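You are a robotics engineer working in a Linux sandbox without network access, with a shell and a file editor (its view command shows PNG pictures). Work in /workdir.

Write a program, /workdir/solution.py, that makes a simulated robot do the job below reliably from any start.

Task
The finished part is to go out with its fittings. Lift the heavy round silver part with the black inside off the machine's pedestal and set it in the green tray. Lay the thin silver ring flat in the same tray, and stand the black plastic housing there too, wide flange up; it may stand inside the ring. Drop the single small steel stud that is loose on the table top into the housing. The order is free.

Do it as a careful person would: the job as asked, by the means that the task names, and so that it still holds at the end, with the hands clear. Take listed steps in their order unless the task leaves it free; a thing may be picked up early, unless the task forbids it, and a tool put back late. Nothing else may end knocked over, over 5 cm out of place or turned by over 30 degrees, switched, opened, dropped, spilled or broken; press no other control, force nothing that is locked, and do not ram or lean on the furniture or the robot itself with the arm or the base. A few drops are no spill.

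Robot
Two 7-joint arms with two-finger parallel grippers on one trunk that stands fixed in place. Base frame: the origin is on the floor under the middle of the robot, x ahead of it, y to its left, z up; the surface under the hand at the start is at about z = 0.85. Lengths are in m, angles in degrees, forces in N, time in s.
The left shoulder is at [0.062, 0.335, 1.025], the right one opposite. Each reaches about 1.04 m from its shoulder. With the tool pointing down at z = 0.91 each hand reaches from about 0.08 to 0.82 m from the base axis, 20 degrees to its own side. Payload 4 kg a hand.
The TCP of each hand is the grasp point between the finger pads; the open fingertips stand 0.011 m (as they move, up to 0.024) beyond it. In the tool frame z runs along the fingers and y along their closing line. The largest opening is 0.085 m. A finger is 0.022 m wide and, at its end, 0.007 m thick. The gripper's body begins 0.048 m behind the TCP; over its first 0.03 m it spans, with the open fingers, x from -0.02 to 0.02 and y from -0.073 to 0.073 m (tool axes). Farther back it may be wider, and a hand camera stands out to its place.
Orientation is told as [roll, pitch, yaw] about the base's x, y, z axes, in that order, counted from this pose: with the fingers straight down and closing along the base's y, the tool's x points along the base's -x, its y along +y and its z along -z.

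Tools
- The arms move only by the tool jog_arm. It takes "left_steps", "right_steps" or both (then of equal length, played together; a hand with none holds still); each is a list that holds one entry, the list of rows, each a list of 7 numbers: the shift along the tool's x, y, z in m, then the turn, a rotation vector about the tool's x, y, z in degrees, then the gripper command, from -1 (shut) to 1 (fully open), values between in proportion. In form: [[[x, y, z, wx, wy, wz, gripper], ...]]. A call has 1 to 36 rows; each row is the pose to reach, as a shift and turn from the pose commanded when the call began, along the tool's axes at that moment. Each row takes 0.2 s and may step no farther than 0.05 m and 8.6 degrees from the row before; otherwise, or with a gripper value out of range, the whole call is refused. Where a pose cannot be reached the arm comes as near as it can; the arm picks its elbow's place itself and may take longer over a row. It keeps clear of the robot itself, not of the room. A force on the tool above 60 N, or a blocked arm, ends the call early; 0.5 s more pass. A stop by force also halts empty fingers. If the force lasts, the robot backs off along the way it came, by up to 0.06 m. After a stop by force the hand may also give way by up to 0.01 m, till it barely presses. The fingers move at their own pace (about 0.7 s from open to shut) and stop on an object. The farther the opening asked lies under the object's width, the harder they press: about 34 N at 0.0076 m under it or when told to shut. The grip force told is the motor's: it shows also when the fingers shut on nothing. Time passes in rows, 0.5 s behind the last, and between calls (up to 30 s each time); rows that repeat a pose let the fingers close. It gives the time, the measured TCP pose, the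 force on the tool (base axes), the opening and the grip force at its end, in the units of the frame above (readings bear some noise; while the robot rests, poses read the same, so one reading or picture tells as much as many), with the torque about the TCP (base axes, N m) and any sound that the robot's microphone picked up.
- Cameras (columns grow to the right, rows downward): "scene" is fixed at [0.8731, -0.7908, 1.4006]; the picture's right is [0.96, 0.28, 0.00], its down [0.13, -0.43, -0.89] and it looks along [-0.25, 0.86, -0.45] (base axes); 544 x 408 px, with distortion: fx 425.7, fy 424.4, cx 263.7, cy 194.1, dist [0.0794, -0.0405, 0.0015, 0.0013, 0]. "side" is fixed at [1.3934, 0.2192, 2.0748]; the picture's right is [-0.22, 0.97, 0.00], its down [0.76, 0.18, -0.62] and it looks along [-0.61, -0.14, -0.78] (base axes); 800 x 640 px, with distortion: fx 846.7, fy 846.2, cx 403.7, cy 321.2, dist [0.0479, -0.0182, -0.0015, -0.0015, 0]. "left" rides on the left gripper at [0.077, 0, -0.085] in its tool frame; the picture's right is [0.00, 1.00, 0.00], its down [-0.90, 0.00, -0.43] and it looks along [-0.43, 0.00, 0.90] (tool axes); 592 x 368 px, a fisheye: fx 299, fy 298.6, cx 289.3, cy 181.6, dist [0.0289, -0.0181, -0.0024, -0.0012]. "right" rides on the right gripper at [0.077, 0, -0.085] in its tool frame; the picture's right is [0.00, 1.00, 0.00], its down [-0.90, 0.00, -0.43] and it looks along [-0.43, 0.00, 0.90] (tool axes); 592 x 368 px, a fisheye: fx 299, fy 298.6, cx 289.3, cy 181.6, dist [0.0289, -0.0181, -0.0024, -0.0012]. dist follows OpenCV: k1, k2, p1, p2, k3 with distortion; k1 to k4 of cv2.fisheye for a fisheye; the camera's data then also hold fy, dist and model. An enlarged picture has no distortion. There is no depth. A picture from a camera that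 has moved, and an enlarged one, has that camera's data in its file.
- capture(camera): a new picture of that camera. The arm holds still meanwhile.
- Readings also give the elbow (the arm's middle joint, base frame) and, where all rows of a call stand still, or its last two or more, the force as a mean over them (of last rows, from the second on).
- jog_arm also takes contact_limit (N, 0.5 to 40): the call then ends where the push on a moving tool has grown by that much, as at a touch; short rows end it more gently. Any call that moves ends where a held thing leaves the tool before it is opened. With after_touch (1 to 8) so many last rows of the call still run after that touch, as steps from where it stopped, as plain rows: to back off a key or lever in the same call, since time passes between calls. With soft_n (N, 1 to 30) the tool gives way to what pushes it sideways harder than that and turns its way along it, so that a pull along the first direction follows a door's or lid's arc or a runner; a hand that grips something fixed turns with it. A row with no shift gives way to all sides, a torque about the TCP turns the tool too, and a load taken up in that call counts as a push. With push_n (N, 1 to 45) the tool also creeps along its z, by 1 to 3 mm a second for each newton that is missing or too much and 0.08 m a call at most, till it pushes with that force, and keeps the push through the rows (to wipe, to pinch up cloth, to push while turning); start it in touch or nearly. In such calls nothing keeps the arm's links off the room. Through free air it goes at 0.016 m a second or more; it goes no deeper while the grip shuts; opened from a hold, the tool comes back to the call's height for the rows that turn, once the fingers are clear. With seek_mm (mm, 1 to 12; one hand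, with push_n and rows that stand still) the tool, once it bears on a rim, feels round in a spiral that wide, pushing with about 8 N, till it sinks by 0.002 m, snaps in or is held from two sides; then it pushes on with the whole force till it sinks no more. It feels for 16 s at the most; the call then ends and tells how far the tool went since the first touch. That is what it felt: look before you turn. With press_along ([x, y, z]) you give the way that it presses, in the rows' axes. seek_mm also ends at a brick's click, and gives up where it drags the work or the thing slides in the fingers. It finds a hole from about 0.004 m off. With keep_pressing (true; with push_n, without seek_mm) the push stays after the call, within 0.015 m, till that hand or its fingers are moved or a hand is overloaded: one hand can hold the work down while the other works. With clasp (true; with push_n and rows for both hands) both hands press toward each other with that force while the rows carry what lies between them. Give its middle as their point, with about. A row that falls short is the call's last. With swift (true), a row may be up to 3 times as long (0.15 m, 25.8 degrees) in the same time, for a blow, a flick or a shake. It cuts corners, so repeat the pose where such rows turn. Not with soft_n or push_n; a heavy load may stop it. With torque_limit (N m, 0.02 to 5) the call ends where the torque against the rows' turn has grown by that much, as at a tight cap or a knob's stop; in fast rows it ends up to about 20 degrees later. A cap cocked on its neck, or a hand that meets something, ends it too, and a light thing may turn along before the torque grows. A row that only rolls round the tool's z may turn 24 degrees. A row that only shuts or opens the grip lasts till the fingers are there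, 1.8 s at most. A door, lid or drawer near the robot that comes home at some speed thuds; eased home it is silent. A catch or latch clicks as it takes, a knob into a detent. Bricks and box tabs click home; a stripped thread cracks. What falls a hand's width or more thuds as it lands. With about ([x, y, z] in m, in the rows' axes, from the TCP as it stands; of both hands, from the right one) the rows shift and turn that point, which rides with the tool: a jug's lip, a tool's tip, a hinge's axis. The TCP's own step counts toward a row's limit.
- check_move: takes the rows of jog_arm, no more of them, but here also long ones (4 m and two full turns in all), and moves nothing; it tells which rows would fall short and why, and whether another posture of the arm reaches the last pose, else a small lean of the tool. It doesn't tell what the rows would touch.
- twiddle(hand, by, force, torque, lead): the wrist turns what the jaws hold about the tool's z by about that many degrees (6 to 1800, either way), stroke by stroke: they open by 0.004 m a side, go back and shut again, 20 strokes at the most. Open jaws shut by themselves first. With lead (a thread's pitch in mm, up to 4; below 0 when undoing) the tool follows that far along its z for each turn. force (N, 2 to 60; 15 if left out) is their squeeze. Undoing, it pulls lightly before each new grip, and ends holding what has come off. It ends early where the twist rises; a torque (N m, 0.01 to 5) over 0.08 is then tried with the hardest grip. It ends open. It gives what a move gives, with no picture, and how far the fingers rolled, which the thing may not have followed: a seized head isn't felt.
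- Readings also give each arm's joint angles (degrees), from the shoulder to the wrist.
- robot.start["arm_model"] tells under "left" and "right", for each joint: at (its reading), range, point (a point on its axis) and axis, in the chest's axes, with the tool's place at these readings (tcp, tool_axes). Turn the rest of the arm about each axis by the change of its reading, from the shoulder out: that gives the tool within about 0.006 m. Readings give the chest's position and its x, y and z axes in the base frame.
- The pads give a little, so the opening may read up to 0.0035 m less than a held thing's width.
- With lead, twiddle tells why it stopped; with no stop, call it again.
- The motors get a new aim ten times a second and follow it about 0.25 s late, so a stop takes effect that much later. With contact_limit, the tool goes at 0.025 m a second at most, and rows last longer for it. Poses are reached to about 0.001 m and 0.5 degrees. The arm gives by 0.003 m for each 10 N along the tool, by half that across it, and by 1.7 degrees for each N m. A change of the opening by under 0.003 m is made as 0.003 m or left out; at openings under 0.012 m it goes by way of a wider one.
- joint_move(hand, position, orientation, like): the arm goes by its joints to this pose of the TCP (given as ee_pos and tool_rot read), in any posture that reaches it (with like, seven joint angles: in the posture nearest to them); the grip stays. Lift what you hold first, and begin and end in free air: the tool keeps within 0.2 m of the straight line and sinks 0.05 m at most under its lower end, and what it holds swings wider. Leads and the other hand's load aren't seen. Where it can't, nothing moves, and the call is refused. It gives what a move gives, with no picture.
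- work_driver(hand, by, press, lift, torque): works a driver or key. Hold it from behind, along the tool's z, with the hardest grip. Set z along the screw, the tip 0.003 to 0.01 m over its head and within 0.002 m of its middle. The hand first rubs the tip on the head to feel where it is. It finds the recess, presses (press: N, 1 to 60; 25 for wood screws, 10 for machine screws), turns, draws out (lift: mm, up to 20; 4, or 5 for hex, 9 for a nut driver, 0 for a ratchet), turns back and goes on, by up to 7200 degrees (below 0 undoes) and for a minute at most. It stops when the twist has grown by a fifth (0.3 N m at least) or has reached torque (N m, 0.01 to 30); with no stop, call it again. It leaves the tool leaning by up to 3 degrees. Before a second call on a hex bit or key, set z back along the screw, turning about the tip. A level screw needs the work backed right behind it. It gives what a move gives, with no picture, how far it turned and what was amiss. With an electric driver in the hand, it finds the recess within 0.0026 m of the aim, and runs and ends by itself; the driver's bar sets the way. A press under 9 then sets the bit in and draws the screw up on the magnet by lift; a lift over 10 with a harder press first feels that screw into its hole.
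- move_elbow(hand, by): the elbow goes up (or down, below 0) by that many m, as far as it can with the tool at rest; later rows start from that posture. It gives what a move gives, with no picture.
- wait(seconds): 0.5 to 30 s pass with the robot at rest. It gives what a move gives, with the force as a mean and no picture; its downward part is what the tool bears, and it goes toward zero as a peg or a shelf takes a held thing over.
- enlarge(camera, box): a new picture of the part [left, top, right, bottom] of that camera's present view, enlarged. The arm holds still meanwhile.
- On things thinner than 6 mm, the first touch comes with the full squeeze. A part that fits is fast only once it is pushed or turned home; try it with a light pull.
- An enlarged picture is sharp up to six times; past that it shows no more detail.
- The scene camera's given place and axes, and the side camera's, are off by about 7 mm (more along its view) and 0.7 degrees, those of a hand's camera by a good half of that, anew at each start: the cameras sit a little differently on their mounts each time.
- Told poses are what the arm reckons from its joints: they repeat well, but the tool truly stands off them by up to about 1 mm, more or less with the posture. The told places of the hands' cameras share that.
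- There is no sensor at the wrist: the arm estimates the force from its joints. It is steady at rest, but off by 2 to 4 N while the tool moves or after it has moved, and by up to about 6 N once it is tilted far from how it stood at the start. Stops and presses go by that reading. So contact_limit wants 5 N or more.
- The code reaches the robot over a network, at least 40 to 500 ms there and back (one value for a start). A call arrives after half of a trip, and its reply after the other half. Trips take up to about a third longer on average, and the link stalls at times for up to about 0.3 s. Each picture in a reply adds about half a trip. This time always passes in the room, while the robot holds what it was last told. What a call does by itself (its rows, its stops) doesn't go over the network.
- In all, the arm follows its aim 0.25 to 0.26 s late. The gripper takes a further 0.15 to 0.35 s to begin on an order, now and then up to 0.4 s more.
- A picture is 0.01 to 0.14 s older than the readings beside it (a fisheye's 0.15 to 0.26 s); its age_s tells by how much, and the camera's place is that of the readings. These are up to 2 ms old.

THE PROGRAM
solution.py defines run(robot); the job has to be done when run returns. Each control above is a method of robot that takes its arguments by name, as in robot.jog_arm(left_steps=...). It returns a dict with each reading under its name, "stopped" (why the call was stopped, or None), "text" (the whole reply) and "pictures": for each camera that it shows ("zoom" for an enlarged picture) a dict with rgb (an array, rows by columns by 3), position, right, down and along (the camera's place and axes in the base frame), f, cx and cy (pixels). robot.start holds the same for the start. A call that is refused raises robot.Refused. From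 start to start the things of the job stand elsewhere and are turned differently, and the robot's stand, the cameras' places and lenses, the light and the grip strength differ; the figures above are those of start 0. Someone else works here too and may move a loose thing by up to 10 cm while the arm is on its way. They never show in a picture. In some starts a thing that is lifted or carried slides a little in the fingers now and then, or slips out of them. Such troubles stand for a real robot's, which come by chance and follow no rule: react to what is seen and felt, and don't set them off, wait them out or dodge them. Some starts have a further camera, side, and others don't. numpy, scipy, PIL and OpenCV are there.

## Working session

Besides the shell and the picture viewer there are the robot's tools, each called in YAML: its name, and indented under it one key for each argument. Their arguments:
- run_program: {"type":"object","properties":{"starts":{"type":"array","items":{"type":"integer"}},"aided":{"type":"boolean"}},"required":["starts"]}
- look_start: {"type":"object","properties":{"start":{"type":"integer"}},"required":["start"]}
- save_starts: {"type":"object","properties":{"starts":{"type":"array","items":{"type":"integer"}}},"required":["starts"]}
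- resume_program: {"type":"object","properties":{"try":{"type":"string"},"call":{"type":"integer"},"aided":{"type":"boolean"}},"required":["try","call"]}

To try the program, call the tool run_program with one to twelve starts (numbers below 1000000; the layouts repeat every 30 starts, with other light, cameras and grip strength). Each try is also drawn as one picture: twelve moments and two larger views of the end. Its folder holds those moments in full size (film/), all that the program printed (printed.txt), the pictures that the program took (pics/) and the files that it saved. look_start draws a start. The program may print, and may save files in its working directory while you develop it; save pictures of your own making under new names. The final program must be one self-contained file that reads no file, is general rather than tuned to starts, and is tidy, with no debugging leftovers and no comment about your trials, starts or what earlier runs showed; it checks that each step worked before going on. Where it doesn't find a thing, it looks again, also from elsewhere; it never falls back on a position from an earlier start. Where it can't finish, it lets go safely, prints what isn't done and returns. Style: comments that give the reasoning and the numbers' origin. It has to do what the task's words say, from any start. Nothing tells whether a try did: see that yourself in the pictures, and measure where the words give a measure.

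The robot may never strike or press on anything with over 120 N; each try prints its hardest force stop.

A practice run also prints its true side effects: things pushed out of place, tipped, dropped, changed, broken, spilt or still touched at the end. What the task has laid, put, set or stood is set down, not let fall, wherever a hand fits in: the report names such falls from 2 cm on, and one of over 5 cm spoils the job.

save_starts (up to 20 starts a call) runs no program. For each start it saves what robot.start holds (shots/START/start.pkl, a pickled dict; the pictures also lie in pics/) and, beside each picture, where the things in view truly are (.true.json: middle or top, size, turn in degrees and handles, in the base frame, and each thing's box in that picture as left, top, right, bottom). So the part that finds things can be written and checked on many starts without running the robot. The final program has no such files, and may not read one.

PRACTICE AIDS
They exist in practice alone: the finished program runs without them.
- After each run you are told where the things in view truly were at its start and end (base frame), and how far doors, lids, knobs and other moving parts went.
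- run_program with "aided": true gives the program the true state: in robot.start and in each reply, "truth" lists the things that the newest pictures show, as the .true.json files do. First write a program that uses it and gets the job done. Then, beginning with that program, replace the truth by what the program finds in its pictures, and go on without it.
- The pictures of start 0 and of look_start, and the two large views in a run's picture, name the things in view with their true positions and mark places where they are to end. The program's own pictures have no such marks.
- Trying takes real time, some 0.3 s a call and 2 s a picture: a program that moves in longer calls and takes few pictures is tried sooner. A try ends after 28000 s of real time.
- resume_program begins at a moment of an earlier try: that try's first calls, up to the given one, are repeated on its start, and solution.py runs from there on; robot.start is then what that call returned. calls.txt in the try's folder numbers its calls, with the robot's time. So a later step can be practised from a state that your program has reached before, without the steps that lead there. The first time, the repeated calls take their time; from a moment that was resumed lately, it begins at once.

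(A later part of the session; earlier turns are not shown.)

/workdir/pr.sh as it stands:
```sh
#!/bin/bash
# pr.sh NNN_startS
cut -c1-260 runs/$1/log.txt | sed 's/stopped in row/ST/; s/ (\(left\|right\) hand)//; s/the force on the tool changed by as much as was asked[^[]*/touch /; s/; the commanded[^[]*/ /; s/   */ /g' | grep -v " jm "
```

run_program:
  starts: [14,15,16,18,20,21,22,23,24,26,27,29]

```text
start 14: the program ran to its end; ended at 634 s after 348 calls; force stops 0; side effects: none; picture: runs/036_start14/film.png
truly, at the start (base frame, m): round part middle [0.93, -0.085, 0.992], turned -90.0 degrees; outfeed tray top [0.343, 0.05, 0.854], turned -90.0 degrees; bezel ring middle [0.557, -0.223, 0.865], turned 91.0 degrees; plastic housing middle [0.399, 0.364, 0.9], turned -5.0 degrees; spare stud middle [0.274, -0.347, 0.86], turned 30.0 degrees; outfeed tray middle [0.343, 0.05, 0.862], turned -90.0 degrees
truly, at the end (base frame, m): round part middle [0.343, -0.038, 0.884], turned -38.0 degrees; outfeed tray top [0.343, 0.05, 0.854], turned -90.0 degrees; bezel ring middle [0.341, 0.134, 0.869], turned 157.0 degrees; plastic housing middle [0.338, 0.138, 0.904], turned -2.0 degrees; spare stud middle [0.34, 0.135, 0.868], turned 11.0 degrees; outfeed tray middle [0.343, 0.05, 0.862], turned -90.0 degrees
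truly, parts that move: first chain link turns from -4 (shut) to 46 (open) degrees: 1.5 at the start, 1.5 to 2.7 on the way, 2.7 at the end; second chain link turns from -4 (shut) to 46 (open) degrees: -1.7 at the start, -4 to -1.7 on the way, -4 at the end; third chain link turns from -4 (shut) to 46 (open) degrees: 44.4 at the start, 44.4 to 45.4 on the way, 45.4 at the end; ninth chain link turns from -4 (shut) to 46 (open) degrees: 0 at the start, 0 to 0 on the way, 0 at the end; eighth chain link turns from -4 (shut) to 46 (open) degrees: 0 at the start, 0 to 0 on the way, 0 at the end; tenth chain link turns from -4 (shut) to 46 (open) degrees: 0 at the start, 0 to 0 on the way, 0 at the end; seventh chain link turns from -4 (shut) to 46 (open) degrees: -0 at the start, -0 to -0 on the way, -0 at the end; fourth chain link turns from -4 (shut) to 46 (open) degrees: 45.6 at the start, 45.6 to 45.6 on the way, 45.6 at the end

start 15: the program ran to its end; ended at 520 s after 295 calls; force stops 0; side effects: none; picture: runs/036_start15/film.png
truly, at the start (base frame, m): round part middle [0.93, -0.085, 0.992], turned -90.0 degrees; outfeed tray top [0.322, 0.05, 0.854], turned -90.0 degrees; bezel ring middle [0.641, -0.11, 0.865], turned 95.0 degrees; plastic housing middle [0.415, 0.375, 0.9], turned -2.0 degrees; spare stud middle [0.26, -0.361, 0.86], turned 136.0 degrees; outfeed tray middle [0.322, 0.05, 0.862], turned -90.0 degrees
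truly, at the end (base frame, m): round part middle [0.318, -0.046, 0.884], turned 28.0 degrees; outfeed tray top [0.322, 0.05, 0.854], turned -90.0 degrees; bezel ring middle [0.321, 0.134, 0.869], turned 154.0 degrees; plastic housing middle [0.315, 0.139, 0.904], turned -7.0 degrees; spare stud middle [0.318, 0.138, 0.868], turned 160.0 degrees; outfeed tray middle [0.322, 0.05, 0.862], turned -90.0 degrees
truly, parts that move: first chain link turns from -4 (shut) to 46 (open) degrees: 1.5 at the start, 1.5 to 2.7 on the way, 2.7 at the end; second chain link turns from -4 (shut) to 46 (open) degrees: -1.7 at the start, -4 to -1.7 on the way, -4 at the end; third chain link turns from -4 (shut) to 46 (open) degrees: 44.4 at the start, 44.4 to 45.5 on the way, 45.5 at the end; eighth chain link turns from -4 (shut) to 46 (open) degrees: 0 at the start, 0 to 0 on the way, 0 at the end; ninth chain link turns from -4 (shut) to 46 (open) degrees: 0 at the start, 0 to 0 on the way, 0 at the end; seventh chain link turns from -4 (shut) to 46 (open) degrees: -0 at the start, -0 to -0 on the way, -0 at the end; tenth chain link turns from -4 (shut) to 46 (open) degrees: 0 at the start, 0 to 0 on the way, 0 at the end; fourth chain link turns from -4 (shut) to 46 (open) degrees: 45.6 at the start, 45.6 to 45.6 on the way, 45.6 at the end

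start 16: the program ran to its end; ended at 386 s after 224 calls; force stops 0; side effects: none; picture: runs/036_start16/film.png
truly, at the start (base frame, m): round part middle [0.93, -0.134, 0.992], turned -90.0 degrees; outfeed tray top [0.325, 0.0, 0.854], turned -90.0 degrees; bezel ring middle [0.605, -0.215, 0.865], turned 7.0 degrees; plastic housing middle [0.308, 0.341, 0.9], turned 80.0 degrees; spare stud middle [0.273, -0.352, 0.86], turned 50.0 degrees; outfeed tray middle [0.325, 0.0, 0.862], turned -90.0 degrees
truly, at the end (base frame, m): round part middle [0.322, -0.088, 0.884], turned 25.0 degrees; outfeed tray top [0.325, 0.0, 0.854], turned -90.0 degrees; bezel ring middle [0.327, 0.082, 0.869], turned 60.0 degrees; plastic housing middle [0.318, 0.086, 0.904], turned 23.0 degrees; spare stud middle [0.322, 0.086, 0.868], turned 75.0 degrees
truly, parts that move: first chain link turns from -4 (shut) to 46 (open) degrees: 1.5 at the start, 1.5 to 2.7 on the way, 2.7 at the end; second chain link turns from -4 (shut) to 46 (open) degrees: -1.7 at the start, -4 to -1.7 on the way, -4 at the end; third chain link turns from -4 (shut) to 46 (open) degrees: 44.4 at the start, 44.4 to 45.4 on the way, 45.4 at the end; eighth chain link turns from -4 (shut) to 46 (open) degrees: 0 at the start, 0 to 0 on the way, 0 at the end; ninth chain link turns from -4 (shut) to 46 (open) degrees: 0 at the start, 0 to 0 on the way, 0 at the end; fourth chain link turns from -4 (shut) to 46 (open) degrees: 45.6 at the start, 45.6 to 45.6 on the way, 45.6 at the end; seventh chain link turns from -4 (shut) to 46 (open) degrees: -0 at the start, -0 to -0 on the way, -0 at the end; tenth chain link turns from -4 (shut) to 46 (open) degrees: 0 at the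 start, 0 to 0 on the way, 0 at the end

start 18: the program ran to its end; ended at 517 s after 250 calls; force stops 0; side effects: none; picture: runs/036_start18/film.png
truly, at the start (base frame, m): round part middle [0.98, -0.084, 0.992], turned -90.0 degrees; outfeed tray top [0.42, 0.099, 0.854], turned -90.0 degrees; bezel ring middle [0.65, -0.021, 0.865], turned -90.0 degrees; plastic housing middle [0.39, 0.407, 0.9], turned 105.0 degrees; spare stud middle [0.544, -0.188, 0.86], turned 77.0 degrees; gauge button middle [0.59, -0.705, 0.915], slid to -0.0 (shut 0.0, open 0.004); read button middle [0.59, -0.755, 0.915], slid to -0.0 (shut 0.0, open 0.004); left stake button middle [0.664, -0.69, 0.915], slid to -0.0 (shut 0.0, open 0.004); outfeed tray middle [0.42, 0.099, 0.862], turned -90.0 degrees; clamp switch middle [0.653, -0.74, 0.922], turned to 0.0 degrees (shut 0.0, open 60.0); count button middle [0.59, -0.805, 0.915], slid to -0.0 (shut 0.0, open 0.004); to-load button middle [0.59, -0.86, 0.915], slid to -0.0 (shut 0.0, open 0.004); reset button middle [0.655, -0.85, 0.915], slid to -0.0 (shut 0.0, open 0.004); to-press button middle [0.59, -0.91, 0.915], slid to -0.0 (shut 0.0, open 0.004)
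truly, at the end (base frame, m): round part middle [0.417, 0.008, 0.884], turned -3.0 degrees; outfeed tray top [0.42, 0.099, 0.854], turned -90.0 degrees; bezel ring middle [0.65, -0.021, 0.865], turned -90.0 degrees; plastic housing middle [0.415, 0.183, 0.904], turned 22.0 degrees; spare stud middle [0.425, 0.186, 0.864], turned 96.0 degrees; outfeed tray middle [0.42, 0.099, 0.862], turned -90.0 degrees
truly, parts that move: gauge button slides from 0 (shut) to 4 (open) mm: -0 at the start, -0 to -0 on the way, -0 at the end; read button slides from 0 (shut) to 4 (open) mm: -0 at the start, -0 to -0 on the way, -0 at the end; left stake button slides from 0 (shut) to 4 (open) mm: -0 at the start, -0 to -0 on the way, -0 at the end; clamp switch turns from 0 (shut) to 60 (open) degrees: 0 at the start, 0 to 0 on the way, 0 at the end; count button slides from 0 (shut) to 4 (open) mm: -0 at the start, -0 to -0 on the way, -0 at the end; to-load button slides from 0 (shut) to 4 (open) mm: -0 at the start, -0 to -0 on the way, -0 at the end; reset button slides from 0 (shut) to 4 (open) mm: -0 at the start, -0 to -0 on the way, -0 at the end; to-press button slides from 0 (shut) to 4 (open) mm: -0 at the start, -0 to -0 on the way, -0 at the end
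Not done: the ring lies round hoses that go into the table, and cannot be taken without undoing them

start 20: the program ran to its end; ended at 425 s after 225 calls; force stops 0; side effects: none; picture: runs/036_start20/film.png
truly, at the start (base frame, m): round part middle [0.93, -0.085, 0.992], turned -90.0 degrees; outfeed tray top [0.422, 0.05, 0.854], turned -90.0 degrees; bezel ring middle [0.626, -0.117, 0.865], turned 86.0 degrees; plastic housing middle [0.409, 0.351, 0.9], turned 89.0 degrees; spare stud middle [0.361, -0.272, 0.86], turned -51.0 degrees; outfeed tray middle [0.422, 0.05, 0.862], turned -90.0 degrees
truly, at the end (base frame, m): round part middle [0.419, -0.04, 0.884], turned 0.0 degrees; outfeed tray top [0.422, 0.05, 0.854], turned -90.0 degrees; bezel ring middle [0.424, 0.132, 0.869], turned 140.0 degrees; plastic housing middle [0.421, 0.135, 0.904], turned 22.0 degrees; spare stud middle [0.423, 0.134, 0.868], turned -71.0 degrees
truly, parts that move: first chain link turns from -4 (shut) to 46 (open) degrees: 1.5 at the start, 1.5 to 2.7 on the way, 2.7 at the end; second chain link turns from -4 (shut) to 46 (open) degrees: -1.7 at the start, -4 to -1.7 on the way, -4 at the end; third chain link turns from -4 (shut) to 46 (open) degrees: 44.4 at the start, 44.4 to 45.4 on the way, 45.4 at the end; eighth chain link turns from -4 (shut) to 46 (open) degrees: 0 at the start, 0 to 0 on the way, 0 at the end; ninth chain link turns from -4 (shut) to 46 (open) degrees: 0 at the start, 0 to 0 on the way, 0 at the end; seventh chain link turns from -4 (shut) to 46 (open) degrees: -0 at the start, -0 to -0 on the way, -0 at the end; tenth chain link turns from -4 (shut) to 46 (open) degrees: 0 at the start, 0 to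 0 on the way, 0 at the end; fourth chain link turns from -4 (shut) to 46 (open) degrees: 45.6 at the start, 45.6 to 45.6 on the way, 45.6 at the end

start 21: the program ran to its end; ended at 520 s after 333 calls; force stops 0; side effects: round part tipped; round part was dropped, not set down; round part was let fall 11 cm into its place; picture: runs/036_start21/film.png
truly, at the start (base frame, m): round part middle [0.93, -0.135, 0.992], turned -90.0 degrees; outfeed tray top [0.43, 0.0, 0.854], turned -90.0 degrees; bezel ring middle [0.644, -0.193, 0.865], turned 6.0 degrees; plastic housing middle [0.316, 0.337, 0.9], turned -85.0 degrees; spare stud middle [0.454, -0.326, 0.86], turned -24.0 degrees; outfeed tray middle [0.43, 0.0, 0.862], turned -90.0 degrees
truly, at the end (base frame, m): round part middle [0.687, -0.169, 0.923], turned -71.0 degrees; outfeed tray top [0.43, 0.0, 0.854], turned -90.0 degrees; bezel ring middle [0.431, 0.08, 0.869], turned 59.0 degrees; plastic housing middle [0.43, 0.093, 0.904], turned -88.0 degrees; spare stud middle [0.429, 0.093, 0.868], turned 8.0 degrees
truly, parts that move: first chain link turns from -4 (shut) to 46 (open) degrees: 1.5 at the start, 1.5 to 2.7 on the way, 2.7 at the end; second chain link turns from -4 (shut) to 46 (open) degrees: -1.7 at the start, -4 to -1.7 on the way, -4 at the end; third chain link turns from -4 (shut) to 46 (open) degrees: 44.4 at the start, 44.4 to 45.6 on the way, 45.6 at the end; eighth chain link turns from -4 (shut) to 46 (open) degrees: 0 at the start, 0 to 0 on the way, 0 at the end; ninth chain link turns from -4 (shut) to 46 (open) degrees: 0 at the start, 0 to 0 on the way, -0 at the end; seventh chain link turns from -4 (shut) to 46 (open) degrees: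 -0 at the start, -0 to -0 on the way, -0 at the end; fourth chain link turns from -4 (shut) to 46 (open) degrees: 45.6 at the start, 45.6 to 45.6 on the way, 45.6 at the end; tenth chain link turns from -4 (shut) to 46 (open) degrees: 0 at the start, 0 to 0 on the way, -0 at the end
Not done: the round part is not in the tray

start 22: the program ran to its end; ended at 467 s after 267 calls; force stops 0; side effects: none; picture: runs/036_start22/film.png
truly, at the start (base frame, m): round part middle [0.93, -0.135, 0.992], turned -90.0 degrees; outfeed tray top [0.31, 0.0, 0.854], turned -90.0 degrees; bezel ring middle [0.663, -0.213, 0.865], turned 173.0 degrees; plastic housing middle [0.376, 0.32, 0.9], turned 1.0 degrees; spare stud middle [0.413, -0.395, 0.86], turned 70.0 degrees; outfeed tray middle [0.31, 0.0, 0.862], turned -90.0 degrees
truly, at the end (base frame, m): round part middle [0.307, -0.09, 0.884], turned 32.0 degrees; outfeed tray top [0.31, 0.0, 0.854], turned -90.0 degrees; bezel ring middle [0.313, 0.083, 0.869], turned -120.0 degrees; plastic housing middle [0.304, 0.086, 0.904], turned 2.0 degrees; spare stud middle [0.275, 0.08, 0.868], turned 152.0 degrees
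truly, parts that move: first chain link turns from -4 (shut) to 46 (open) degrees: 1.5 at the start, 1.5 to 2.7 on the way, 2.7 at the end; second chain link turns from -4 (shut) to 46 (open) degrees: -1.7 at the start, -4 to -1.7 on the way, -4 at the end; third chain link turns from -4 (shut) to 46 (open) degrees: 44.4 at the start, 44.4 to 45.5 on the way, 45.5 at the end; eleventh chain link turns from -4 (shut) to 46 (open) degrees: -0 at the start, -0 to -0 on the way, -0 at the end; tenth chain link turns from -4 (shut) to 46 (open) degrees: 0 at the start, 0 to 0 on the way, -0 at the end; twelfth chain link turns from -4 (shut) to 46 (open) degrees: -0 at the start, -0 to -0 on the way, -0 at the end; ninth chain link turns from -4 (shut) to 46 (open) degrees: 0 at the start, 0 to 0 on the way, 0 at the end; last chain link turns from -4 (shut) to 46 (open) degrees: -0 at the start, -0 to -0 on the way, -0 at the end

start 23: the program ran to its end; ended at 641 s after 337 calls; force stops 0; side effects: housing tipped; picture: runs/036_start23/film.png
truly, at the start (base frame, m): round part middle [0.93, -0.135, 0.992], turned -90.0 degrees; outfeed tray top [0.406, 0.0, 0.854], turned -90.0 degrees; bezel ring middle [0.636, -0.12, 0.865], turned -90.0 degrees; plastic housing middle [0.466, 0.31, 0.9], turned 99.0 degrees; spare stud middle [0.454, -0.231, 0.86], turned -54.0 degrees; outfeed tray middle [0.406, 0.0, 0.862], turned -90.0 degrees
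truly, at the end (base frame, m): round part middle [0.403, -0.088, 0.884], turned 4.0 degrees; outfeed tray top [0.406, 0.0, 0.854], turned -90.0 degrees; bezel ring middle [0.409, 0.08, 0.869], turned -40.0 degrees; plastic housing middle [0.386, 0.086, 0.909], turned 35.0 degrees; spare stud middle [0.454, -0.231, 0.86], turned -54.0 degrees
truly, parts that move: first chain link turns from -4 (shut) to 46 (open) degrees: 1.5 at the start, 1.5 to 2.7 on the way, 2.7 at the end; second chain link turns from -4 (shut) to 46 (open) degrees: -1.7 at the start, -4 to -1.7 on the way, -4 at the end; third chain link turns from -4 (shut) to 46 (open) degrees: 44.4 at the start, 44.4 to 45.4 on the way, 45.4 at the end; eighth chain link turns from -4 (shut) to 46 (open) degrees: 0 at the start, 0 to 0 on the way, 0 at the end; ninth chain link turns from -4 (shut) to 46 (open) degrees: 0 at the start, 0 to 0 on the way, 0 at the end; seventh chain link turns from -4 (shut) to 46 (open) degrees: -0 at the start, -0 to -0 on the way, -0 at the end; tenth chain link turns from -4 (shut) to 46 (open) degrees: 0 at the start, 0 to 0 on the way, 0 at the end; fourth chain link turns from -4 (shut) to 46 (open) degrees: 45.6 at the start, 45.6 to 45.6 on the way, 45.6 at the end
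Not done: the housing was not found
Not done: the housing was not found

start 24: the program ran to its end; ended at 529 s after 302 calls; force stops 0; side effects: none; picture: runs/036_start24/film.png
truly, at the start (base frame, m): round part middle [0.93, -0.135, 0.992], turned -90.0 degrees; outfeed tray top [0.425, 0.0, 0.854], turned -90.0 degrees; bezel ring middle [0.655, -0.12, 0.865], turned -90.0 degrees; plastic housing middle [0.296, 0.285, 0.9], turned 170.0 degrees; spare stud middle [0.413, -0.331, 0.86], turned -161.0 degrees; outfeed tray middle [0.425, 0.0, 0.862], turned -90.0 degrees
truly, at the end (base frame, m): round part middle [0.424, -0.092, 0.884], turned 87.0 degrees; outfeed tray top [0.425, 0.0, 0.854], turned -90.0 degrees; bezel ring middle [0.425, 0.083, 0.869], turned -47.0 degrees; plastic housing middle [0.432, 0.085, 0.904], turned 172.0 degrees; spare stud middle [0.43, 0.087, 0.868], turned -162.0 degrees
truly, parts that move: first chain link turns from -4 (shut) to 46 (open) degrees: 1.5 at the start, 1.5 to 2.7 on the way, 2.7 at the end; second chain link turns from -4 (shut) to 46 (open) degrees: -1.7 at the start, -4 to -1.7 on the way, -4 at the end; third chain link turns from -4 (shut) to 46 (open) degrees: 44.4 at the start, 44.4 to 45.5 on the way, 45.5 at the end; eighth chain link turns from -4 (shut) to 46 (open) degrees: 0 at the start, 0 to 0 on the way, 0 at the end; ninth chain link turns from -4 (shut) to 46 (open) degrees: 0 at the start, 0 to 0 on the way, -0 at the end; seventh chain link turns from -4 (shut) to 46 (open) degrees: -0 at the start, -0 to -0 on the way, -0 at the end; fourth chain link turns from -4 (shut) to 46 (open) degrees: 45.6 at the start, 45.6 to 45.6 on the way, 45.6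 at the end; tenth chain link turns from -4 (shut) to 46 (open) degrees: 0 at the start, 0 to 0 on the way, -0 at the end

start 26: the program ran to its end; ended at 405 s after 250 calls; force stops 0; side effects: none; picture: runs/036_start26/film.png
truly, at the start (base frame, m): round part middle [0.93, -0.135, 0.992], turned -90.0 degrees; outfeed tray top [0.402, 0.0, 0.854], turned -90.0 degrees; bezel ring middle [0.632, -0.12, 0.865], turned -90.0 degrees; plastic housing middle [0.468, 0.312, 0.9], turned -104.0 degrees; spare stud middle [0.364, -0.447, 0.86], turned -173.0 degrees; outfeed tray middle [0.402, 0.0, 0.862], turned -90.0 degrees
truly, at the end (base frame, m): round part middle [0.398, -0.086, 0.884], turned 4.0 degrees; outfeed tray top [0.402, 0.0, 0.854], turned -90.0 degrees; bezel ring middle [0.405, 0.084, 0.869], turned -37.0 degrees; plastic housing middle [0.406, 0.095, 0.904], turned -103.0 degrees; spare stud middle [0.402, 0.081, 0.864], turned 127.0 degrees
truly, parts that move: first chain link turns from -4 (shut) to 46 (open) degrees: 1.5 at the start, 1.5 to 2.7 on the way, 2.7 at the end; second chain link turns from -4 (shut) to 46 (open) degrees: -1.7 at the start, -4 to -1.7 on the way, -4 at the end; third chain link turns from -4 (shut) to 46 (open) degrees: 44.4 at the start, 44.4 to 45.4 on the way, 45.4 at the end; eighth chain link turns from -4 (shut) to 46 (open) degrees: 0 at the start, 0 to 0 on the way, 0 at the end; ninth chain link turns from -4 (shut) to 46 (open) degrees: 0 at the start, 0 to 0 on the way, 0 at the end; seventh chain link turns from -4 (shut) to 46 (open) degrees: -0 at the start, -0 to -0 on the way, -0 at the end; fourth chain link turns from -4 (shut) to 46 (open) degrees: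 45.6 at the start, 45.6 to 45.6 on the way, 45.6 at the end; tenth chain link turns from -4 (shut) to 46 (open) degrees: 0 at the start, 0 to 0 on the way, 0 at the end

start 27: the program ran to its end; ended at 424 s after 260 calls; force stops 0; side effects: none; picture: runs/036_start27/film.png
truly, at the start (base frame, m): round part middle [0.93, -0.085, 0.992], turned -90.0 degrees; outfeed tray top [0.437, 0.05, 0.854], turned -90.0 degrees; bezel ring middle [0.665, -0.07, 0.865], turned -90.0 degrees; plastic housing middle [0.373, 0.336, 0.9], turned -170.0 degrees; spare stud middle [0.366, -0.299, 0.86], turned -73.0 degrees; outfeed tray middle [0.437, 0.05, 0.862], turned -90.0 degrees
truly, at the end (base frame, m): round part middle [0.434, -0.037, 0.884], turned -2.0 degrees; outfeed tray top [0.437, 0.05, 0.854], turned -90.0 degrees; bezel ring middle [0.439, 0.131, 0.869], turned -38.0 degrees; plastic housing middle [0.444, 0.136, 0.904], turned -168.0 degrees; spare stud middle [0.423, 0.156, 0.868], turned 176.0 degrees
truly, parts that move: first chain link turns from -4 (shut) to 46 (open) degrees: 1.5 at the start, 1.5 to 2.7 on the way, 2.7 at the end; second chain link turns from -4 (shut) to 46 (open) degrees: -1.7 at the start, -4 to -1.7 on the way, -4 at the end; third chain link turns from -4 (shut) to 46 (open) degrees: 44.4 at the start, 44.4 to 45.6 on the way, 45.6 at the end; ninth chain link turns from -4 (shut) to 46 (open) degrees: -0 at the start, -0 to -0 on the way, 0 at the end; eighth chain link turns from -4 (shut) to 46 (open) degrees: 0 at the start, 0 to 0 on the way, 0 at the end; tenth chain link turns from -4 (shut) to 46 (open) degrees: 0 at the start, 0 to 0 on the way, -0 at the end; seventh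 chain link turns from -4 (shut) to 46 (open) degrees: -0 at the start, -0 to -0 on the way, -0 at the end; fourth chain link turns from -4 (shut) to 46 (open) degrees: 45.6 at the start, 45.6 to 45.6 on the way, 45.6 at the end

start 29: the program ran to its end; ended at 518 s after 262 calls; force stops 0; side effects: none; picture: runs/036_start29/film.png
truly, at the start (base frame, m): round part middle [0.93, -0.135, 0.992], turned -90.0 degrees; outfeed tray top [0.426, 0.0, 0.854], turned -90.0 degrees; bezel ring middle [0.658, -0.182, 0.865], turned 92.0 degrees; plastic housing middle [0.343, 0.298, 0.9], turned -88.0 degrees; spare stud middle [0.491, -0.279, 0.86], turned 7.0 degrees; outfeed tray middle [0.426, 0.0, 0.862], turned -90.0 degrees
truly, at the end (base frame, m): round part middle [0.422, -0.088, 0.884], turned -3.0 degrees; outfeed tray top [0.426, 0.0, 0.854], turned -90.0 degrees; bezel ring middle [0.428, 0.082, 0.869], turned 145.0 degrees; plastic housing middle [0.426, 0.093, 0.904], turned -87.0 degrees; spare stud middle [0.424, 0.09, 0.868], turned 40.0 degrees
truly, parts that move: first chain link turns from -4 (shut) to 46 (open) degrees: 1.5 at the start, 1.5 to 2.7 on the way, 2.7 at the end; second chain link turns from -4 (shut) to 46 (open) degrees: -1.7 at the start, -4 to -1.7 on the way, -4 at the end; third chain link turns from -4 (shut) to 46 (open) degrees: 44.4 at the start, 44.4 to 45.6 on the way, 45.6 at the end; eighth chain link turns from -4 (shut) to 46 (open) degrees: 0 at the start, 0 to 0 on the way, 0 at the end; ninth chain link turns from -4 (shut) to 46 (open) degrees: 0 at the start, 0 to 0 on the way, 0 at the end; seventh chain link turns from -4 (shut) to 46 (open) degrees: -0 at the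 start, -0 to -0 on the way, -0 at the end; fourth chain link turns from -4 (shut) to 46 (open) degrees: 45.6 at the start, 45.6 to 45.6 on the way, 45.6 at the end; tenth chain link turns from -4 (shut) to 46 (open) degrees: 0 at the start, 0 to 0 on the way, -0 at the end
```

```bash
cd /workdir && ./pr.sh 036_start23 | cut -c1-200 | sed -n 1,90p
```

```text
 20.7 calibrated green tray: [0.4062 0.0001 0.85 ] t0.0 y90.2 [ 0.0005 0.0041 -0.0122 0.4437 -0.3321 0.099 ] 1.0 | true None
 54.5 calibrated green tray: [ 0.4059 -0.0015 0.85 ] t0.0 y89.9 [-0.0023 -0.0048 -0.003 -0.0239 -0.2223 0.3936] 1.0 | true None
 59.1 sighting ring: [ 0.6348 -0.1227 0.8531] t2.4 y-90.2 1.0 | true None
 69.5 measured ring: [ 0.6344 -0.1215 0.8498] t0.7 y-89.8 0.9167 | true None
 80.2 unmoved ring: [ 0.6323 -0.1201 0.85 ] t0.0 y-89.8 0.02 0.0025 | true None
 88.4 sighting ring: [ 0.6417 -0.2071 0.8541] t2.3 y-90.3 0.9167 | true None
 98.5 measured ring: [ 0.6412 -0.2085 0.8496] t0.3 y-89.8 0.9271 | true None
 109.2 unmoved ring: [ 0.6405 -0.208 0.85 ] t0.0 y-89.8 0.78 0.0009 | true None
 113.9 #71 r [ 0.57 -0.2284 0.8769] [-11.6, 0.1, -74.0] w0.0072 g42.8 F[2.1, 0.4, 1.0] [7, 46, -9, 71, 7, 76, 89]
 115.3 #72 r [ 0.5694 -0.229 0.9228] [-11.3, -0.1, -74.0] w0.0072 g42.7 F[2.1, 0.3, -1.8] [7, 43, -10, 67, 7, 81, 90]
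 119.0 #73 r [ 0.3522 -0.2591 0.9234] [-11.0, 0.0, -47.2] w0.0068 g43.1 F[3.0, 0.8, -1.4] [4, 17, -18, 114, 10, 61, 106]
 123.5 #74 r [0.3807 0.0105 0.923 ] [-11.2, 0.0, -20.0] w0.0072 g42.9 F[0.3, 0.0, -1.9] [35, 38, -25, 81, 18, 76, 97]
 124.8 #75 r [0.3809 0.0106 0.9235] [-11.2, -0.1, -20.0] w0.0072 g42.7 F[0.2, 0.0, -2.1] [35, 38, -25, 81, 18, 76, 97]
 127.6 #78 r [0.3808 0.0106 0.9234] [-11.2, -0.1, -20.1] w0.0072 g42.8 F[-0.1, -0.3, -1.8] [35, 38, -25, 81, 18, 76, 97]
 130.7 #79 r [0.3812 0.0101 0.8886] [-11.0, -0.1, -20.1] w0.0065 g42.8 F[2.0, 0.1, -0.8] ST 11: touch [35, 40, -24, 84, 19, 71, 96]
 141.5 sighting ring: [0.4109 0.0784 0.8585] t2.4 y-40.2 0.9896 | true None
 151.5 measured ring: [0.4097 0.0781 0.854 ] t0.8 y-40.4 0.9479 | true None
 175.0 sighting housing: [0.4682 0.3146 0.8535] t2.1 y141.6 0.7986 | true None
 188.1 measured housing: [0.4664 0.3164 0.8513] t0.3 y141.5 0.8615 | true None
 200.2 unmoved housing: [0.4661 0.3172 0.85 ] t0.0 y141.5 0.81 0.0004 | true None
 206.0 #119 l [0.4315 0.2731 0.9319] [-0.3, 0.0, 141.5] w0.0317 g41.7 F[1.0, -2.0, 4.3] [6, 17, -4, 109, 2, 54, 28]
 207.5 #120 l [0.4311 0.2732 0.9774] [0.2, -0.1, 141.6] w0.0313 g40.5 F[-0.3, -0.3, -0.9] [5, 14, -4, 104, 1, 62, 29]
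 212.7 #121 l [0.355 0.1094 0.977 ] [0.1, 0.0, 65.2] w0.023 g42.6 F[1.0, -0.2, -1.0] [17, 14, -24, 105, 7, 62, 71]
 214.0 #122 l [0.355 0.1094 0.977 ] [0.1, 0.0, 65.2] w0.023 g42.5 F[1.1, -0.3, -1.2] [17, 14, -24, 105, 7, 62, 71]
 216.7 in hand housing: [0.3508 0.1121 0.8813] t33.7 y70.8 0.5016 [-0.0127 0.0087 -0.0285] | true None
 219.0 #128 l [0.355 0.1094 0.977 ] [0.1, 0.0, 65.2] w0.023 g42.8 F[1.1, -0.2, -1.3] [17, 14, -24, 105, 7, 62, 71]
 220.2 #129 l [0.3549 0.1094 0.9761] [0.1, -0.1, 65.3] w0.023 g42.7 F[1.6, 0.5, 1.9] ST 3: touch [17, 14, -24, 105, 7, 62, 71]
 230.1 sighting housing: [0.3811 0.0536 0.8709] t25.0 y83.2 0.4085 | true None
 237.5 sighting housing: [0.3497 0.106 0.9108] t63.7 y-176.7 0.5164 | true None
 248.3 measured housing: [0.3699 0.118 0.8841] t51.5 y67.2 0.5244 | true None
 260.3 sighting housing: [0.3614 0.1123 0.8698] t31.0 y83.1 0.3962 | true None
 268.2 sighting housing: [0.3008 0.1843 0.9535] t44.0 y-84.6 0.2655 | true None
 275.4 sighting housing: [0.3726 0.1166 0.8853] t49.9 y68.2 0.478 | true None
 283.1 sighting housing: [0.3949 0.0429 0.8832] t10.8 y125.3 0.4978 | true None
 291.4 sighting housing: [0.1288 0.3977 0.8012] t22.3 y27.6 0.2627 | true None
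 299.1 sighting housing: [0.3158 0.5389 0.9128] t25.3 y-172.2 0.2115 | true None
 317.9 spot stud: [ 0.452 -0.234 0.862] t0.0 y0.0 0.2213 | true None
 328.0 stud stud: [ 0.453 -0.232 0.87 ] t0.0 y0.0 0.3568 | true None
 339.3 #186 r [ 0.4529 -0.2317 0.8767] [0.2, -0.1, -90.2] w0.0133 g43.3 F[0.9, 0.3, 0.9] [12, 25, -2, 109, 2, 46, 75]
 346.4 #187 r [0.4024 0.0838 0.9993] [0.2, -0.1, -90.1] w0.0133 g42.6 F[2.4, 0.7, 0.1] [47, 34, -7, 69, 4, 78, 37]
 347.6 unmoved housing: [0.4046 0.0876 0.8952] t0.1 y65.2 0.23 0.002 | true None
 349.2 #190 r [0.4022 0.0839 1.0003] [0.2, -0.1, -90.2] w0.0133 g42.4 F[2.3, 1.4, 0.2] [47, 33, -7, 69, 4, 78, 37]
 355.5 #191 r [ 0.4534 -0.2321 0.9107] [0.2, 0.0, -90.1] w0.0133 g43.2 F[2.1, 2.5, -1.0] [11, 22, -3, 106, 2, 52, 74]
 356.7 #192 r [ 0.4534 -0.232 0.9105] [0.2, -0.1, -90.2] w0.0133 g42.8 F[2.2, 2.5, -0.8] [11, 22, -3, 106, 2, 52, 74]
 359.4 #193 r [ 0.4539 -0.2318 0.8814] [0.2, -0.1, -90.1] w0.0133 g42.5 F[0.6, 0.9, 1.1] ST 9: touch [11, 25, -3, 108, 2, 46, 74]
 389.5 sighting housing: [0.3505 0.0919 0.8756] t45.9 y-102.9 0.5351 | true None
 401.2 measured housing: [0.3637 0.1279 0.8918] t68.6 y52.9 0.8976 | true None
 411.1 #213 l [0.3488 0.043 1.0427] [1.7, -36.7, 123.2] w0.0605 g0.1 F[1.7, -0.9, 1.6] ['left OOR: row 14 (row 14: joint 6 at its end (1 is at the shoulder); short by 0.007 m and 6.0 degrees)'] [51, 4
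 412.0 #214 l [0.3488 0.043 1.046 ] [1.5, -36.2, 123.3] w0.0605 g0.1 F[1.9, -0.9, 0.7] ['left OOR: row 1 (row 1: joint 6 at its end (1 is at the shoulder); short by 0.027 m and 0.0 degrees)'] [51, 41,
 412.9 #215 l [0.348 0.0423 1.046 ] [2.2, -36.0, 122.4] w0.0605 g0.1 F[1.2, -0.6, 0.7] ['left OOR: row 1 (row 1: joint 6 at its end (1 is at the shoulder); short by 0.006 m and 5.0 degrees)'] [51, 41,
 413.8 #216 l [0.3468 0.0426 1.0454] [2.8, -36.3, 121.3] w0.0605 g0.1 F[1.1, -1.0, 1.4] ['left OOR: row 1 (row 1: joint 6 at its end (1 is at the shoulder); short by 0.006 m and 4.0 degrees)'] [51, 41
 419.3 sighting housing: [0.418 0.1252 0.9065] t38.4 y103.2 0.4209 | true None
 425.6 sighting housing: [0.3807 0.1106 0.9016] t29.6 y-8.4 0.3983 | true None
 431.9 sighting housing: [0.4238 0.1186 0.859 ] t4.6 y-50.4 0.4231 | true None
 438.4 sighting housing: [0.3023 0.1862 0.9502] t42.9 y-87.4 0.2339 | true None
 445.4 sighting housing: [0.4239 0.0748 0.8382] t19.7 y101.7 0.5289 | true None
 456.8 measured housing: [0.4077 0.0896 0.8529] t14.6 y103.6 0.5366 | true None
 468.0 sighting housing: [0.4018 0.0647 0.8753] t6.9 y135.0 0.4604 | true None
 478.1 sighting housing: [0.1508 0.3894 0.8327] t29.3 y31.3 0.2314 | true None
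 487.5 sighting housing: [0.2834 0.5785 0.8627] t37.6 y-154.3 0.2126 | true None
 510.0 arc ring: [0.4086 0.0745 0.854 ] t0.0 y89.9 1.0 | true None
 517.8 sighting round part: [ 0.9265 -0.1369 0.9645] t2.1 y72.2 0.8083 | true None
 521.8 measured round part: [ 0.9276 -0.138 0.963 ] t1.0 y-47.9 0.85 | true None
 527.7 #272 r [ 0.8581 -0.1382 1.0899] [-0.1, 47.0, 179.7] w0.0853 g0.0 F[-2.6, 1.4, 4.2] [44, 67, 102, 53, -89, 67, 14]
 535.7 #277 r [ 0.9225 -0.1374 1.0124] [-0.3, 47.0, 179.5] w0.0691 g0.4 F[-0.4, 1.9, 3.9] ST 12: touch [36, 74, 98, 41, -91, 60, 7]
 537.9 #278 r [ 0.9217 -0.1375 1.014 ] [-0.5, 47.1, 179.8] w0.0616 g42.1 F[0.0, 3.0, 4.9] [36, 74, 97, 41, -91, 60, 8]
 539.2 #279 r [ 0.9221 -0.1376 1.0142] [-0.3, 46.0, -179.9] w0.0616 g42.6 F[-2.6, 1.4, -5.8] [35, 73, 97, 39, -90, 62, 7]
 541.6 #280 r [ 0.8973 -0.1422 1.0303] [0.0, 47.1, -179.6] w0.0 g28.6 F[-1.9, -0.2, 3.0] ST 5: the held thing left the tool [40, 72, 98, 49, -91, 62, 14]
 542.9 #281 r [ 0.8972 -0.1422 1.0303] [0.0, 47.2, -179.6] w0.0 g32.9 F[-1.2, -0.1, 4.9] [40, 72, 98, 50, -91, 62, 14]
 544.8 #282 r [ 0.8973 -0.1427 1.0897] [0.0, 47.0, -179.5] w0.0 g32.0 F[-3.6, 1.1, 3.8] [36, 67, 98, 40, -86, 66, 8]
 547.2 sighting round part: [ 0.9263 -0.1407 0.9654] t2.4 y73.0 0.7917 | true None
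 550.6 measured round part: [ 0.9284 -0.142 0.963 ] t1.2 y-47.2 0.8417 | true None
 553.2 #291 r [ 0.8581 -0.1428 1.0884] [-0.3, 47.1, -179.9] w0.085 g0.1 F[-1.0, 2.5, 1.6] [44, 68, 105, 54, -92, 69, 16]
 561.2 #296 r [ 0.924 -0.1424 1.0117] [-0.1, 47.5, -179.8] w0.0688 g0.1 F[-1.1, 0.9, 4.1] ST 12: touch [36, 75, 102, 42, -96, 62, 9]
 563.1 #297 r [ 0.9229 -0.1415 1.0134] [-0.6, 47.1, 179.8] w0.0619 g42.9 F[-1.9, 2.3, 5.0] [36, 75, 101, 42, -95, 62, 9]
 564.4 #298 r [ 0.9231 -0.1415 1.0136] [-0.5, 46.0, 179.6] w0.0619 g42.6 F[-3.0, 2.8, -6.0] [34, 74, 101, 39, -94, 63, 6]
 566.0 #299 r [ 0.901 -0.1535 1.0191] [0.0, 46.3, 179.6] w0.0612 g40.4 F[-0.3, 2.0, -8.4] [39, 74, 101, 49, -94, 63, 13]
 567.7 #300 r [ 0.8773 -0.1611 1.0192] [0.7, 45.8, -179.7] w0.0612 g40.3 F[0.2, 1.9, -11.4] [42, 73, 102, 57, -96, 65, 19]
 569.4 #301 r [ 0.8726 -0.1643 1.0319] [0.3, 48.7, -179.9] w0.0612 g40.1 F[-0.8, 2.3, -11.0] [44, 73, 102, 62, -97, 62, 22]
 570.7 #302 r [ 0.8733 -0.1642 1.0434] [0.3, 48.7, -179.9] w0.0612 g40.1 F[0.1, 1.1, -10.1] [44, 72, 102, 60, -96, 63, 21]
 571.9 #303 r [ 0.8735 -0.1647 1.0547] [0.3, 48.7, -179.9] w0.0612 g39.9 F[-2.5, -0.3, -10.4] [43, 72, 104, 59, -96, 65, 20]
 573.2 #304 r [ 0.873 -0.1633 1.0663] [0.0, 49.1, 180.0] w0.0612 g40.9 F[-3.0, 1.6, -10.4] [43, 70, 104, 58, -96, 65, 20]
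 579.6 #305 r [ 0.6201 -0.1644 1.0684] [-0.4, 46.7, -145.7] w0.0612 g39.8 F[-1.4, 0.1, -10.7] [60, 51, 104, 107, -96, 88, 87]
 581.6 #306 r [ 0.6199 -0.1642 1.0682] [-0.4, 46.5, -145.2] w0.0612 g40.0 F[-1.8, 1.7, -11.7] [61, 32, 84, 106, -83, 63, 88]
 584.0 #307 r [ 0.6193 -0.1645 0.9493] [-1.1, 46.6, -146.0] w0.0612 g40.1 F[0.2, 0.9, -10.7] [52, 43, 73, 117, -103, 64, 108]
 590.3 #308 r [ 0.4048 -0.0976 0.9517] [-1.5, 46.9, -87.5] w0.0612 g40.0 F[0.2, -1.5, -11.4] [44, 35, 63, 120, -71, 89, 147]
 591.6 #309 r [ 0.4042 -0.0977 0.9518] [-1.4, 46.9, -87.5] w0.0612 g40.4 F[0.0, -0.1, -11.2] [44, 35, 63, 120, -71, 89, 147]
 594.3 in hand round part: [ 0.4012 -0.0922 0.9026] t3.2 y46.7 0.9333 [-0.001 -0.001 0.0021] | true None
 596.1 #315 r [ 0.4054 -0.097 0.949 ] [2.4, 46.6, -85.1] w0.0612 g40.4 F[-0.1, -0.7, -10.8] [45, 34, 63, 122, -73, 86, 150]
 597.4 #316 r [ 0.4052 -0.0969 0.9491] [2.3, 46.6, -85.1] w0.0612 g40.2 F[-0.3, -0.5, -11.0] [45, 34, 63, 122, -73, 86, 150]
```

View /workdir/runs/036_start23/film.png

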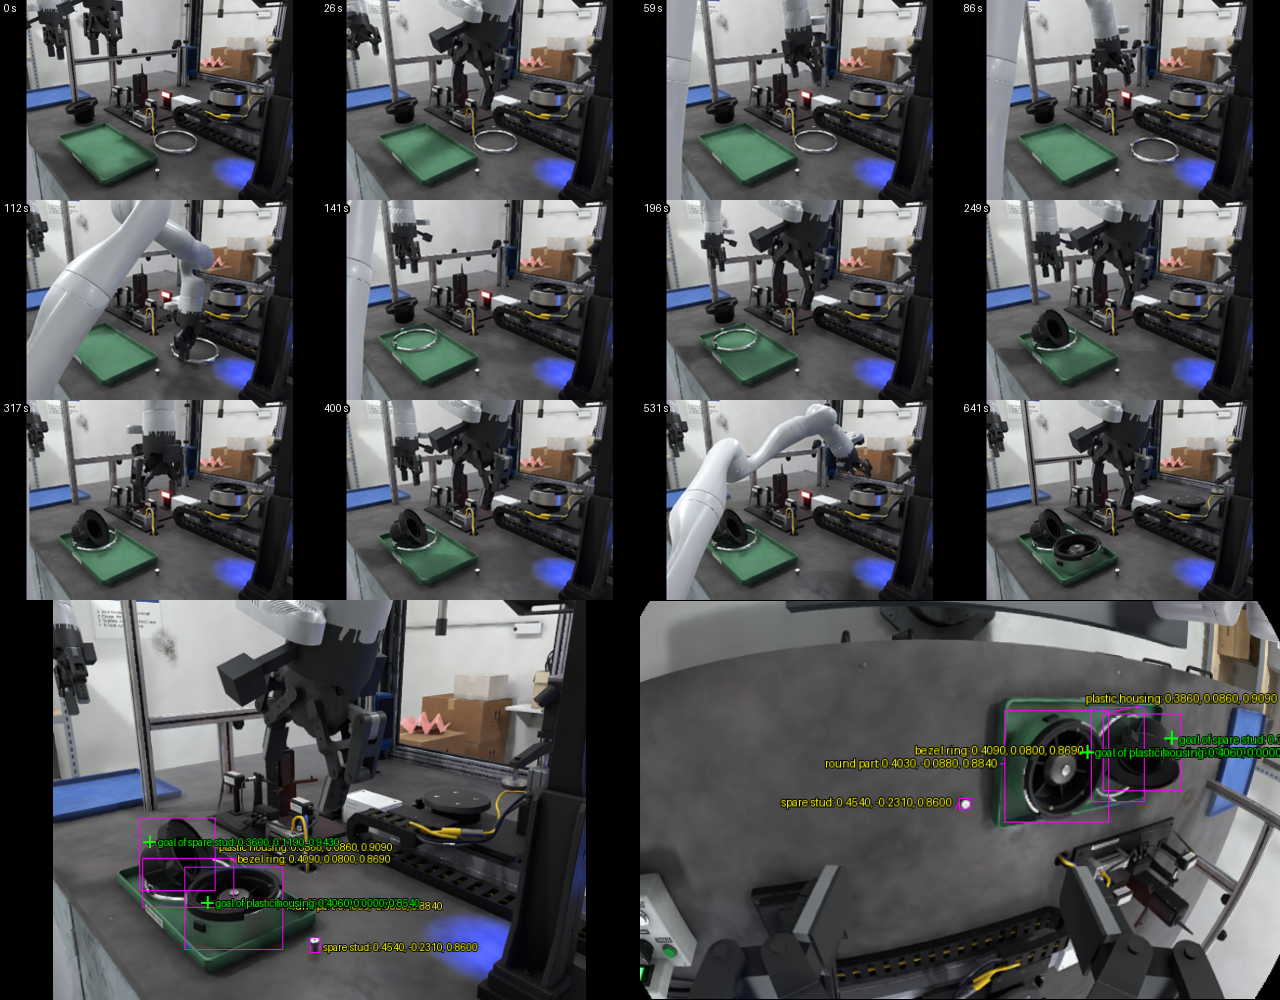

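```bash
cd /workdir && ls runs/036_start23/pics | sed -n 1,200p | tr '\n' ' '; echo; sed -n 118,135p runs/036_start23/calls.txt | cut -c1-200; cat ds.py; cat mont.py; cat h4.py
```

```text
000_left.json 000_left.png 000_right.json 000_right.png 000_scene.json 000_scene.png 000_side.json 000_side.png 006_left.json 006_left.png 009_left.json 009_left.png 014_left.json 014_left.png 018_left.json 018_left.png 027_right.json 027_right.png 031_right.json 031_right.png 036_right.json 036_right.png 041_right.json 041_right.png 046_right.json 046_right.png 050_right.json 050_right.png 051_zoom.json 051_zoom.png 055_right.json 055_right.png 056_zoom.json 056_zoom.png 058_left.json 058_left.png 063_right.json 063_right.png 068_right.json 068_right.png 072_right.json 072_right.png 073_zoom.json 073_zoom.png 077_right.json 077_right.png 078_zoom.json 078_zoom.png 080_left.json 080_left.png 085_right.json 085_right.png 096_left.json 096_left.png 106_right.json 106_right.png 109_right.json 109_right.png 110_zoom.json 110_zoom.png 114_right.json 114_right.png 115_zoom.json 115_zoom.png 117_left.json 117_left.png 127_left.json 127_left.png 131_left.json 131_left.png 132_zoom.json 132_zoom.png 135_left.json 135_left.png 136_zoom.json 136_zoom.png 139_right.json 139_right.png 143_left.json 143_left.png 151_right.json 151_right.png 153_left.json 153_left.png 154_zoom.json 154_zoom.png 163_left.json 163_left.png 167_left.json 167_left.png 170_left.json 170_left.png 171_zoom.json 171_zoom.png 174_left.json 174_left.png 175_zoom.json 175_zoom.png 179_left.json 179_left.png 183_left.json 183_left.png 186_left.json 186_left.png 190_left.json 190_left.png 193_left.json 193_left.png 197_left.json 197_left.png 204_right.json 204_right.png 208_right.json 208_right.png 209_zoom.json 209_zoom.png 213_right.json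 213_right.png 214_zoom.json 214_zoom.png 219_right.json 219_right.png 224_right.json 224_right.png 239_left.json 239_left.png 242_left.json 242_left.png 243_zoom.json 243_zoom.png 247_left.json 247_left.png 248_zoom.json 248_zoom.png 250_right.json 250_right.png 258_left.json 258_left.png 262_left.json 262_left.png 265_left.json 265_left.png 268_left.json 268_left.png 271_left.json 271_left.png 275_left.json 275_left.png 276_zoom.json 276_zoom.png 279_left.json 279_left.png 280_zoom.json 280_zoom.png 283_left.json 283_left.png 288_left.json 288_left.png 292_left.json 292_left.png 302_right.json 302_right.png 303_zoom.json 303_zoom.png 308_right.json 308_right.png 309_zoom.json 309_zoom.png 312_right.json 312_right.png 313_zoom.json 313_zoom.png 316_left.json 316_left.png 328_right.json 328_right.png 329_zoom.json 329_zoom.png 332_right.json 332_right.png 333_zoom.json 333_zoom.png 336_left.json 336_left.png 356_left.json 356_left.png 358_right.json 358_right.png 359_zoom.json 359_zoom.png 368_right.json 368_right.png 371_right.json 371_right.png 372_zoom.json 372_zoom.png 376_right.json 376_right.png 377_zoom.json 377_zoom.png 
118 204.2 s jog_arm
119 206.0 s jog_arm
120 207.5 s jog_arm
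121 212.7 s jog_arm
122 214.0 s jog_arm
123 215.2 s wait
124 215.3 s capture
125 216.7 s wait
126 216.8 s capture
127 217.1 s enlarge
128 219.0 s jog_arm
129 220.2 s jog_arm
130 222.1 s jog_arm
131 224.0 s jog_arm
132 225.0 s joint_move
133 228.9 s jog_arm
134 230.1 s wait
135 230.2 s capture
import re,glob,os
from dev import *
def dataset(run):
    calls=[l.split() for l in open(f'runs/{run}/calls.txt')]
    pics=sorted([f for f in glob.glob(f'runs/{run}/pics/*.png') if not os.path.basename(f).startswith('000_')],key=lambda f:int(os.path.basename(f).split('_')[0]))
    pc=[(float(c[1]),c[3]) for c in calls if len(c)>3 and c[3] in('capture','enlarge')]
    assert len(pc)==len(pics),(len(pc),len(pics))
    out=[];mounts=[];width={'l':.085,'r':.085};hand={}
    for l in open(f'runs/{run}/log.txt'):
        m=re.match(r'\s*([\d.]+)\s+#\d+ ([lr]) \[([^\]]*)\] \[([^\]]*)\] w([\d.]+)',l)
        if m: width[m[2]]=float(m[5]); hand[m[2]]=(np.array(m[3].split(),float),np.array(m[4].split(','),float)); continue
        m=re.match(r'\s*([\d.]+) (calibrated|sighting|measured|unmoved|in hand|inside|spot|stud) ([a-z ]+): (.*)\| true \[([^\]]*)\] t(\S+) y(\S+)',l)
        if not m: continue
        t=float(m[1])
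        if m[2]=='calibrated': mounts.append(np.array(re.findall(r'\[([^\]]*)\]',m[4])[1].split(),float)); continue
        side='left' if m[3]=='housing' else 'right'
        upto=lambda kind:(lambda L:[f for tt,f in L[:1+next((i for i,(tt,f) in enumerate(L) if tt>t-0.15),len(L))]])([(tt,f) for (tt,k),f in zip(pc,pics) if k==kind])
        z,c=upto('enlarge'),upto('capture')
        if m[2] in('sighting','unmoved','spot'): fs=c[-1:]; side='left' if 'left' in fs[0] else 'right'
        elif m[2] in('in hand','inside'): fs=z[-1:]
        else: fs=z[-2:]
        g=re.match(r'\[([^\]]*)\] t(\S+) y(\S+)',m[4])
        out.append(dict(run=run,t=t,kind=m[2],name=m[3],files=fs,mount=mounts[0 if side=='left' else -1],opening=width[side[0]] if m[2]=='in hand' else .085,hand=hand.get(side[0]),
            got=g and (np.array(g[1].split(),float),float(g[2]),float(g[3])),true=dict(centre=np.array(m[5].split(','),float),tilt=float(m[6]),yaw=float(m[7]))))
    return out
def views(d,View): return [View(loadpic(f),d['mount'],d['opening']) for f in d['files']]
RUNS33=[os.path.basename(r) for r in sorted(glob.glob('runs/033_*'))]
import sys
from PIL import Image, ImageDraw
# usage: mont.py out cols cellw files...
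out,cols,cw=sys.argv[1],int(sys.argv[2]),int(sys.argv[3]); fs=sys.argv[4:]
ims=[Image.open(f).convert('RGB') for f in fs]
ims=[i.resize((cw,int(i.height*cw/i.width)),Image.LANCZOS) for i in ims]
rows=[ims[k:k+cols] for k in range(0,len(ims),cols)]
H=sum(max(i.height for i in r) for r in rows)
W=Image.new('RGB',(cols*cw,H)); y=0;n=0
for r in rows:
    for k,i in enumerate(r):
        W.paste(i,(k*cw,y)); ImageDraw.Draw(W).text((k*cw+3,y+3),'/'.join(fs[n].split('/')[-3::2]),fill=(255,255,0)); n+=1
    y+=max(i.height for i in r)
W.save(out)
import sys
for f in ('core','vision','arm','job'): exec(open(f'src/{f}.py').read())
from ds import *
from multiprocessing import Pool
np.set_printoptions(suppress=True,linewidth=200,precision=4)
def note(*a): LAST[:]=a
LAST=[]
def tp(t):
    p=upright(at(t['centre'],t['centre'][2]-.05),t['yaw']); return p@upright([0.0091,0.0007,0],42.3)@upright([-0.0028,0,0])
class J(Job):
    def __init__(s,z): s.z=z; s.poses={}
    def floor_under(s,p): return s.z
def one(d):
    V=views(d,View); T=tp(d['true']); z=.85 if d['true']['centre'][1]>.21 else .854
    g=None
    if d['kind']=='sighting':
        p=best_sighting(V[0],HOUSING,upright(at(T.origin+[.05,-.04,0],.85)),0.22); raw,share=LAST[2:4]
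    elif d['kind']=='measured':
        g=d['sight']; g=best_sighting(views(g,View)[0],HOUSING,upright(at(T.origin+[.05,-.04,0],.85)),0.22)
        if g is None: return f"{d['run']} {d['t']} no sighting"
        p=J(z).measure(V,HOUSING,g); raw,share=LAST[2:4]
    else: return None
    e=(raw(HOUSING.middle)-T(HOUSING.middle))*1000
    return f"{d['run'][-2:]} {d['t']:6.1f} {d['kind']:9} true t{d['true']['tilt']:4.0f} | t{raw.tilt:5.1f} dy{wrap(raw.yaw-T.yaw):7.1f} top {np.round(e,1)} foot z {1000*(raw.origin[2]-z):5.1f} share {share:.2f} | old t{d['got'][1]}"
if __name__=='__main__':
    D=[d for r in RUNS33 for d in dataset(r) if d['name']=='housing']
    for a,b in zip(D,D[1:]):
        if b['kind']=='measured': b['sight']=a
    for l in Pool(2).map(one,[d for d in D if d['kind'] in sys.argv[1:]]):
        if l: print(l)
```

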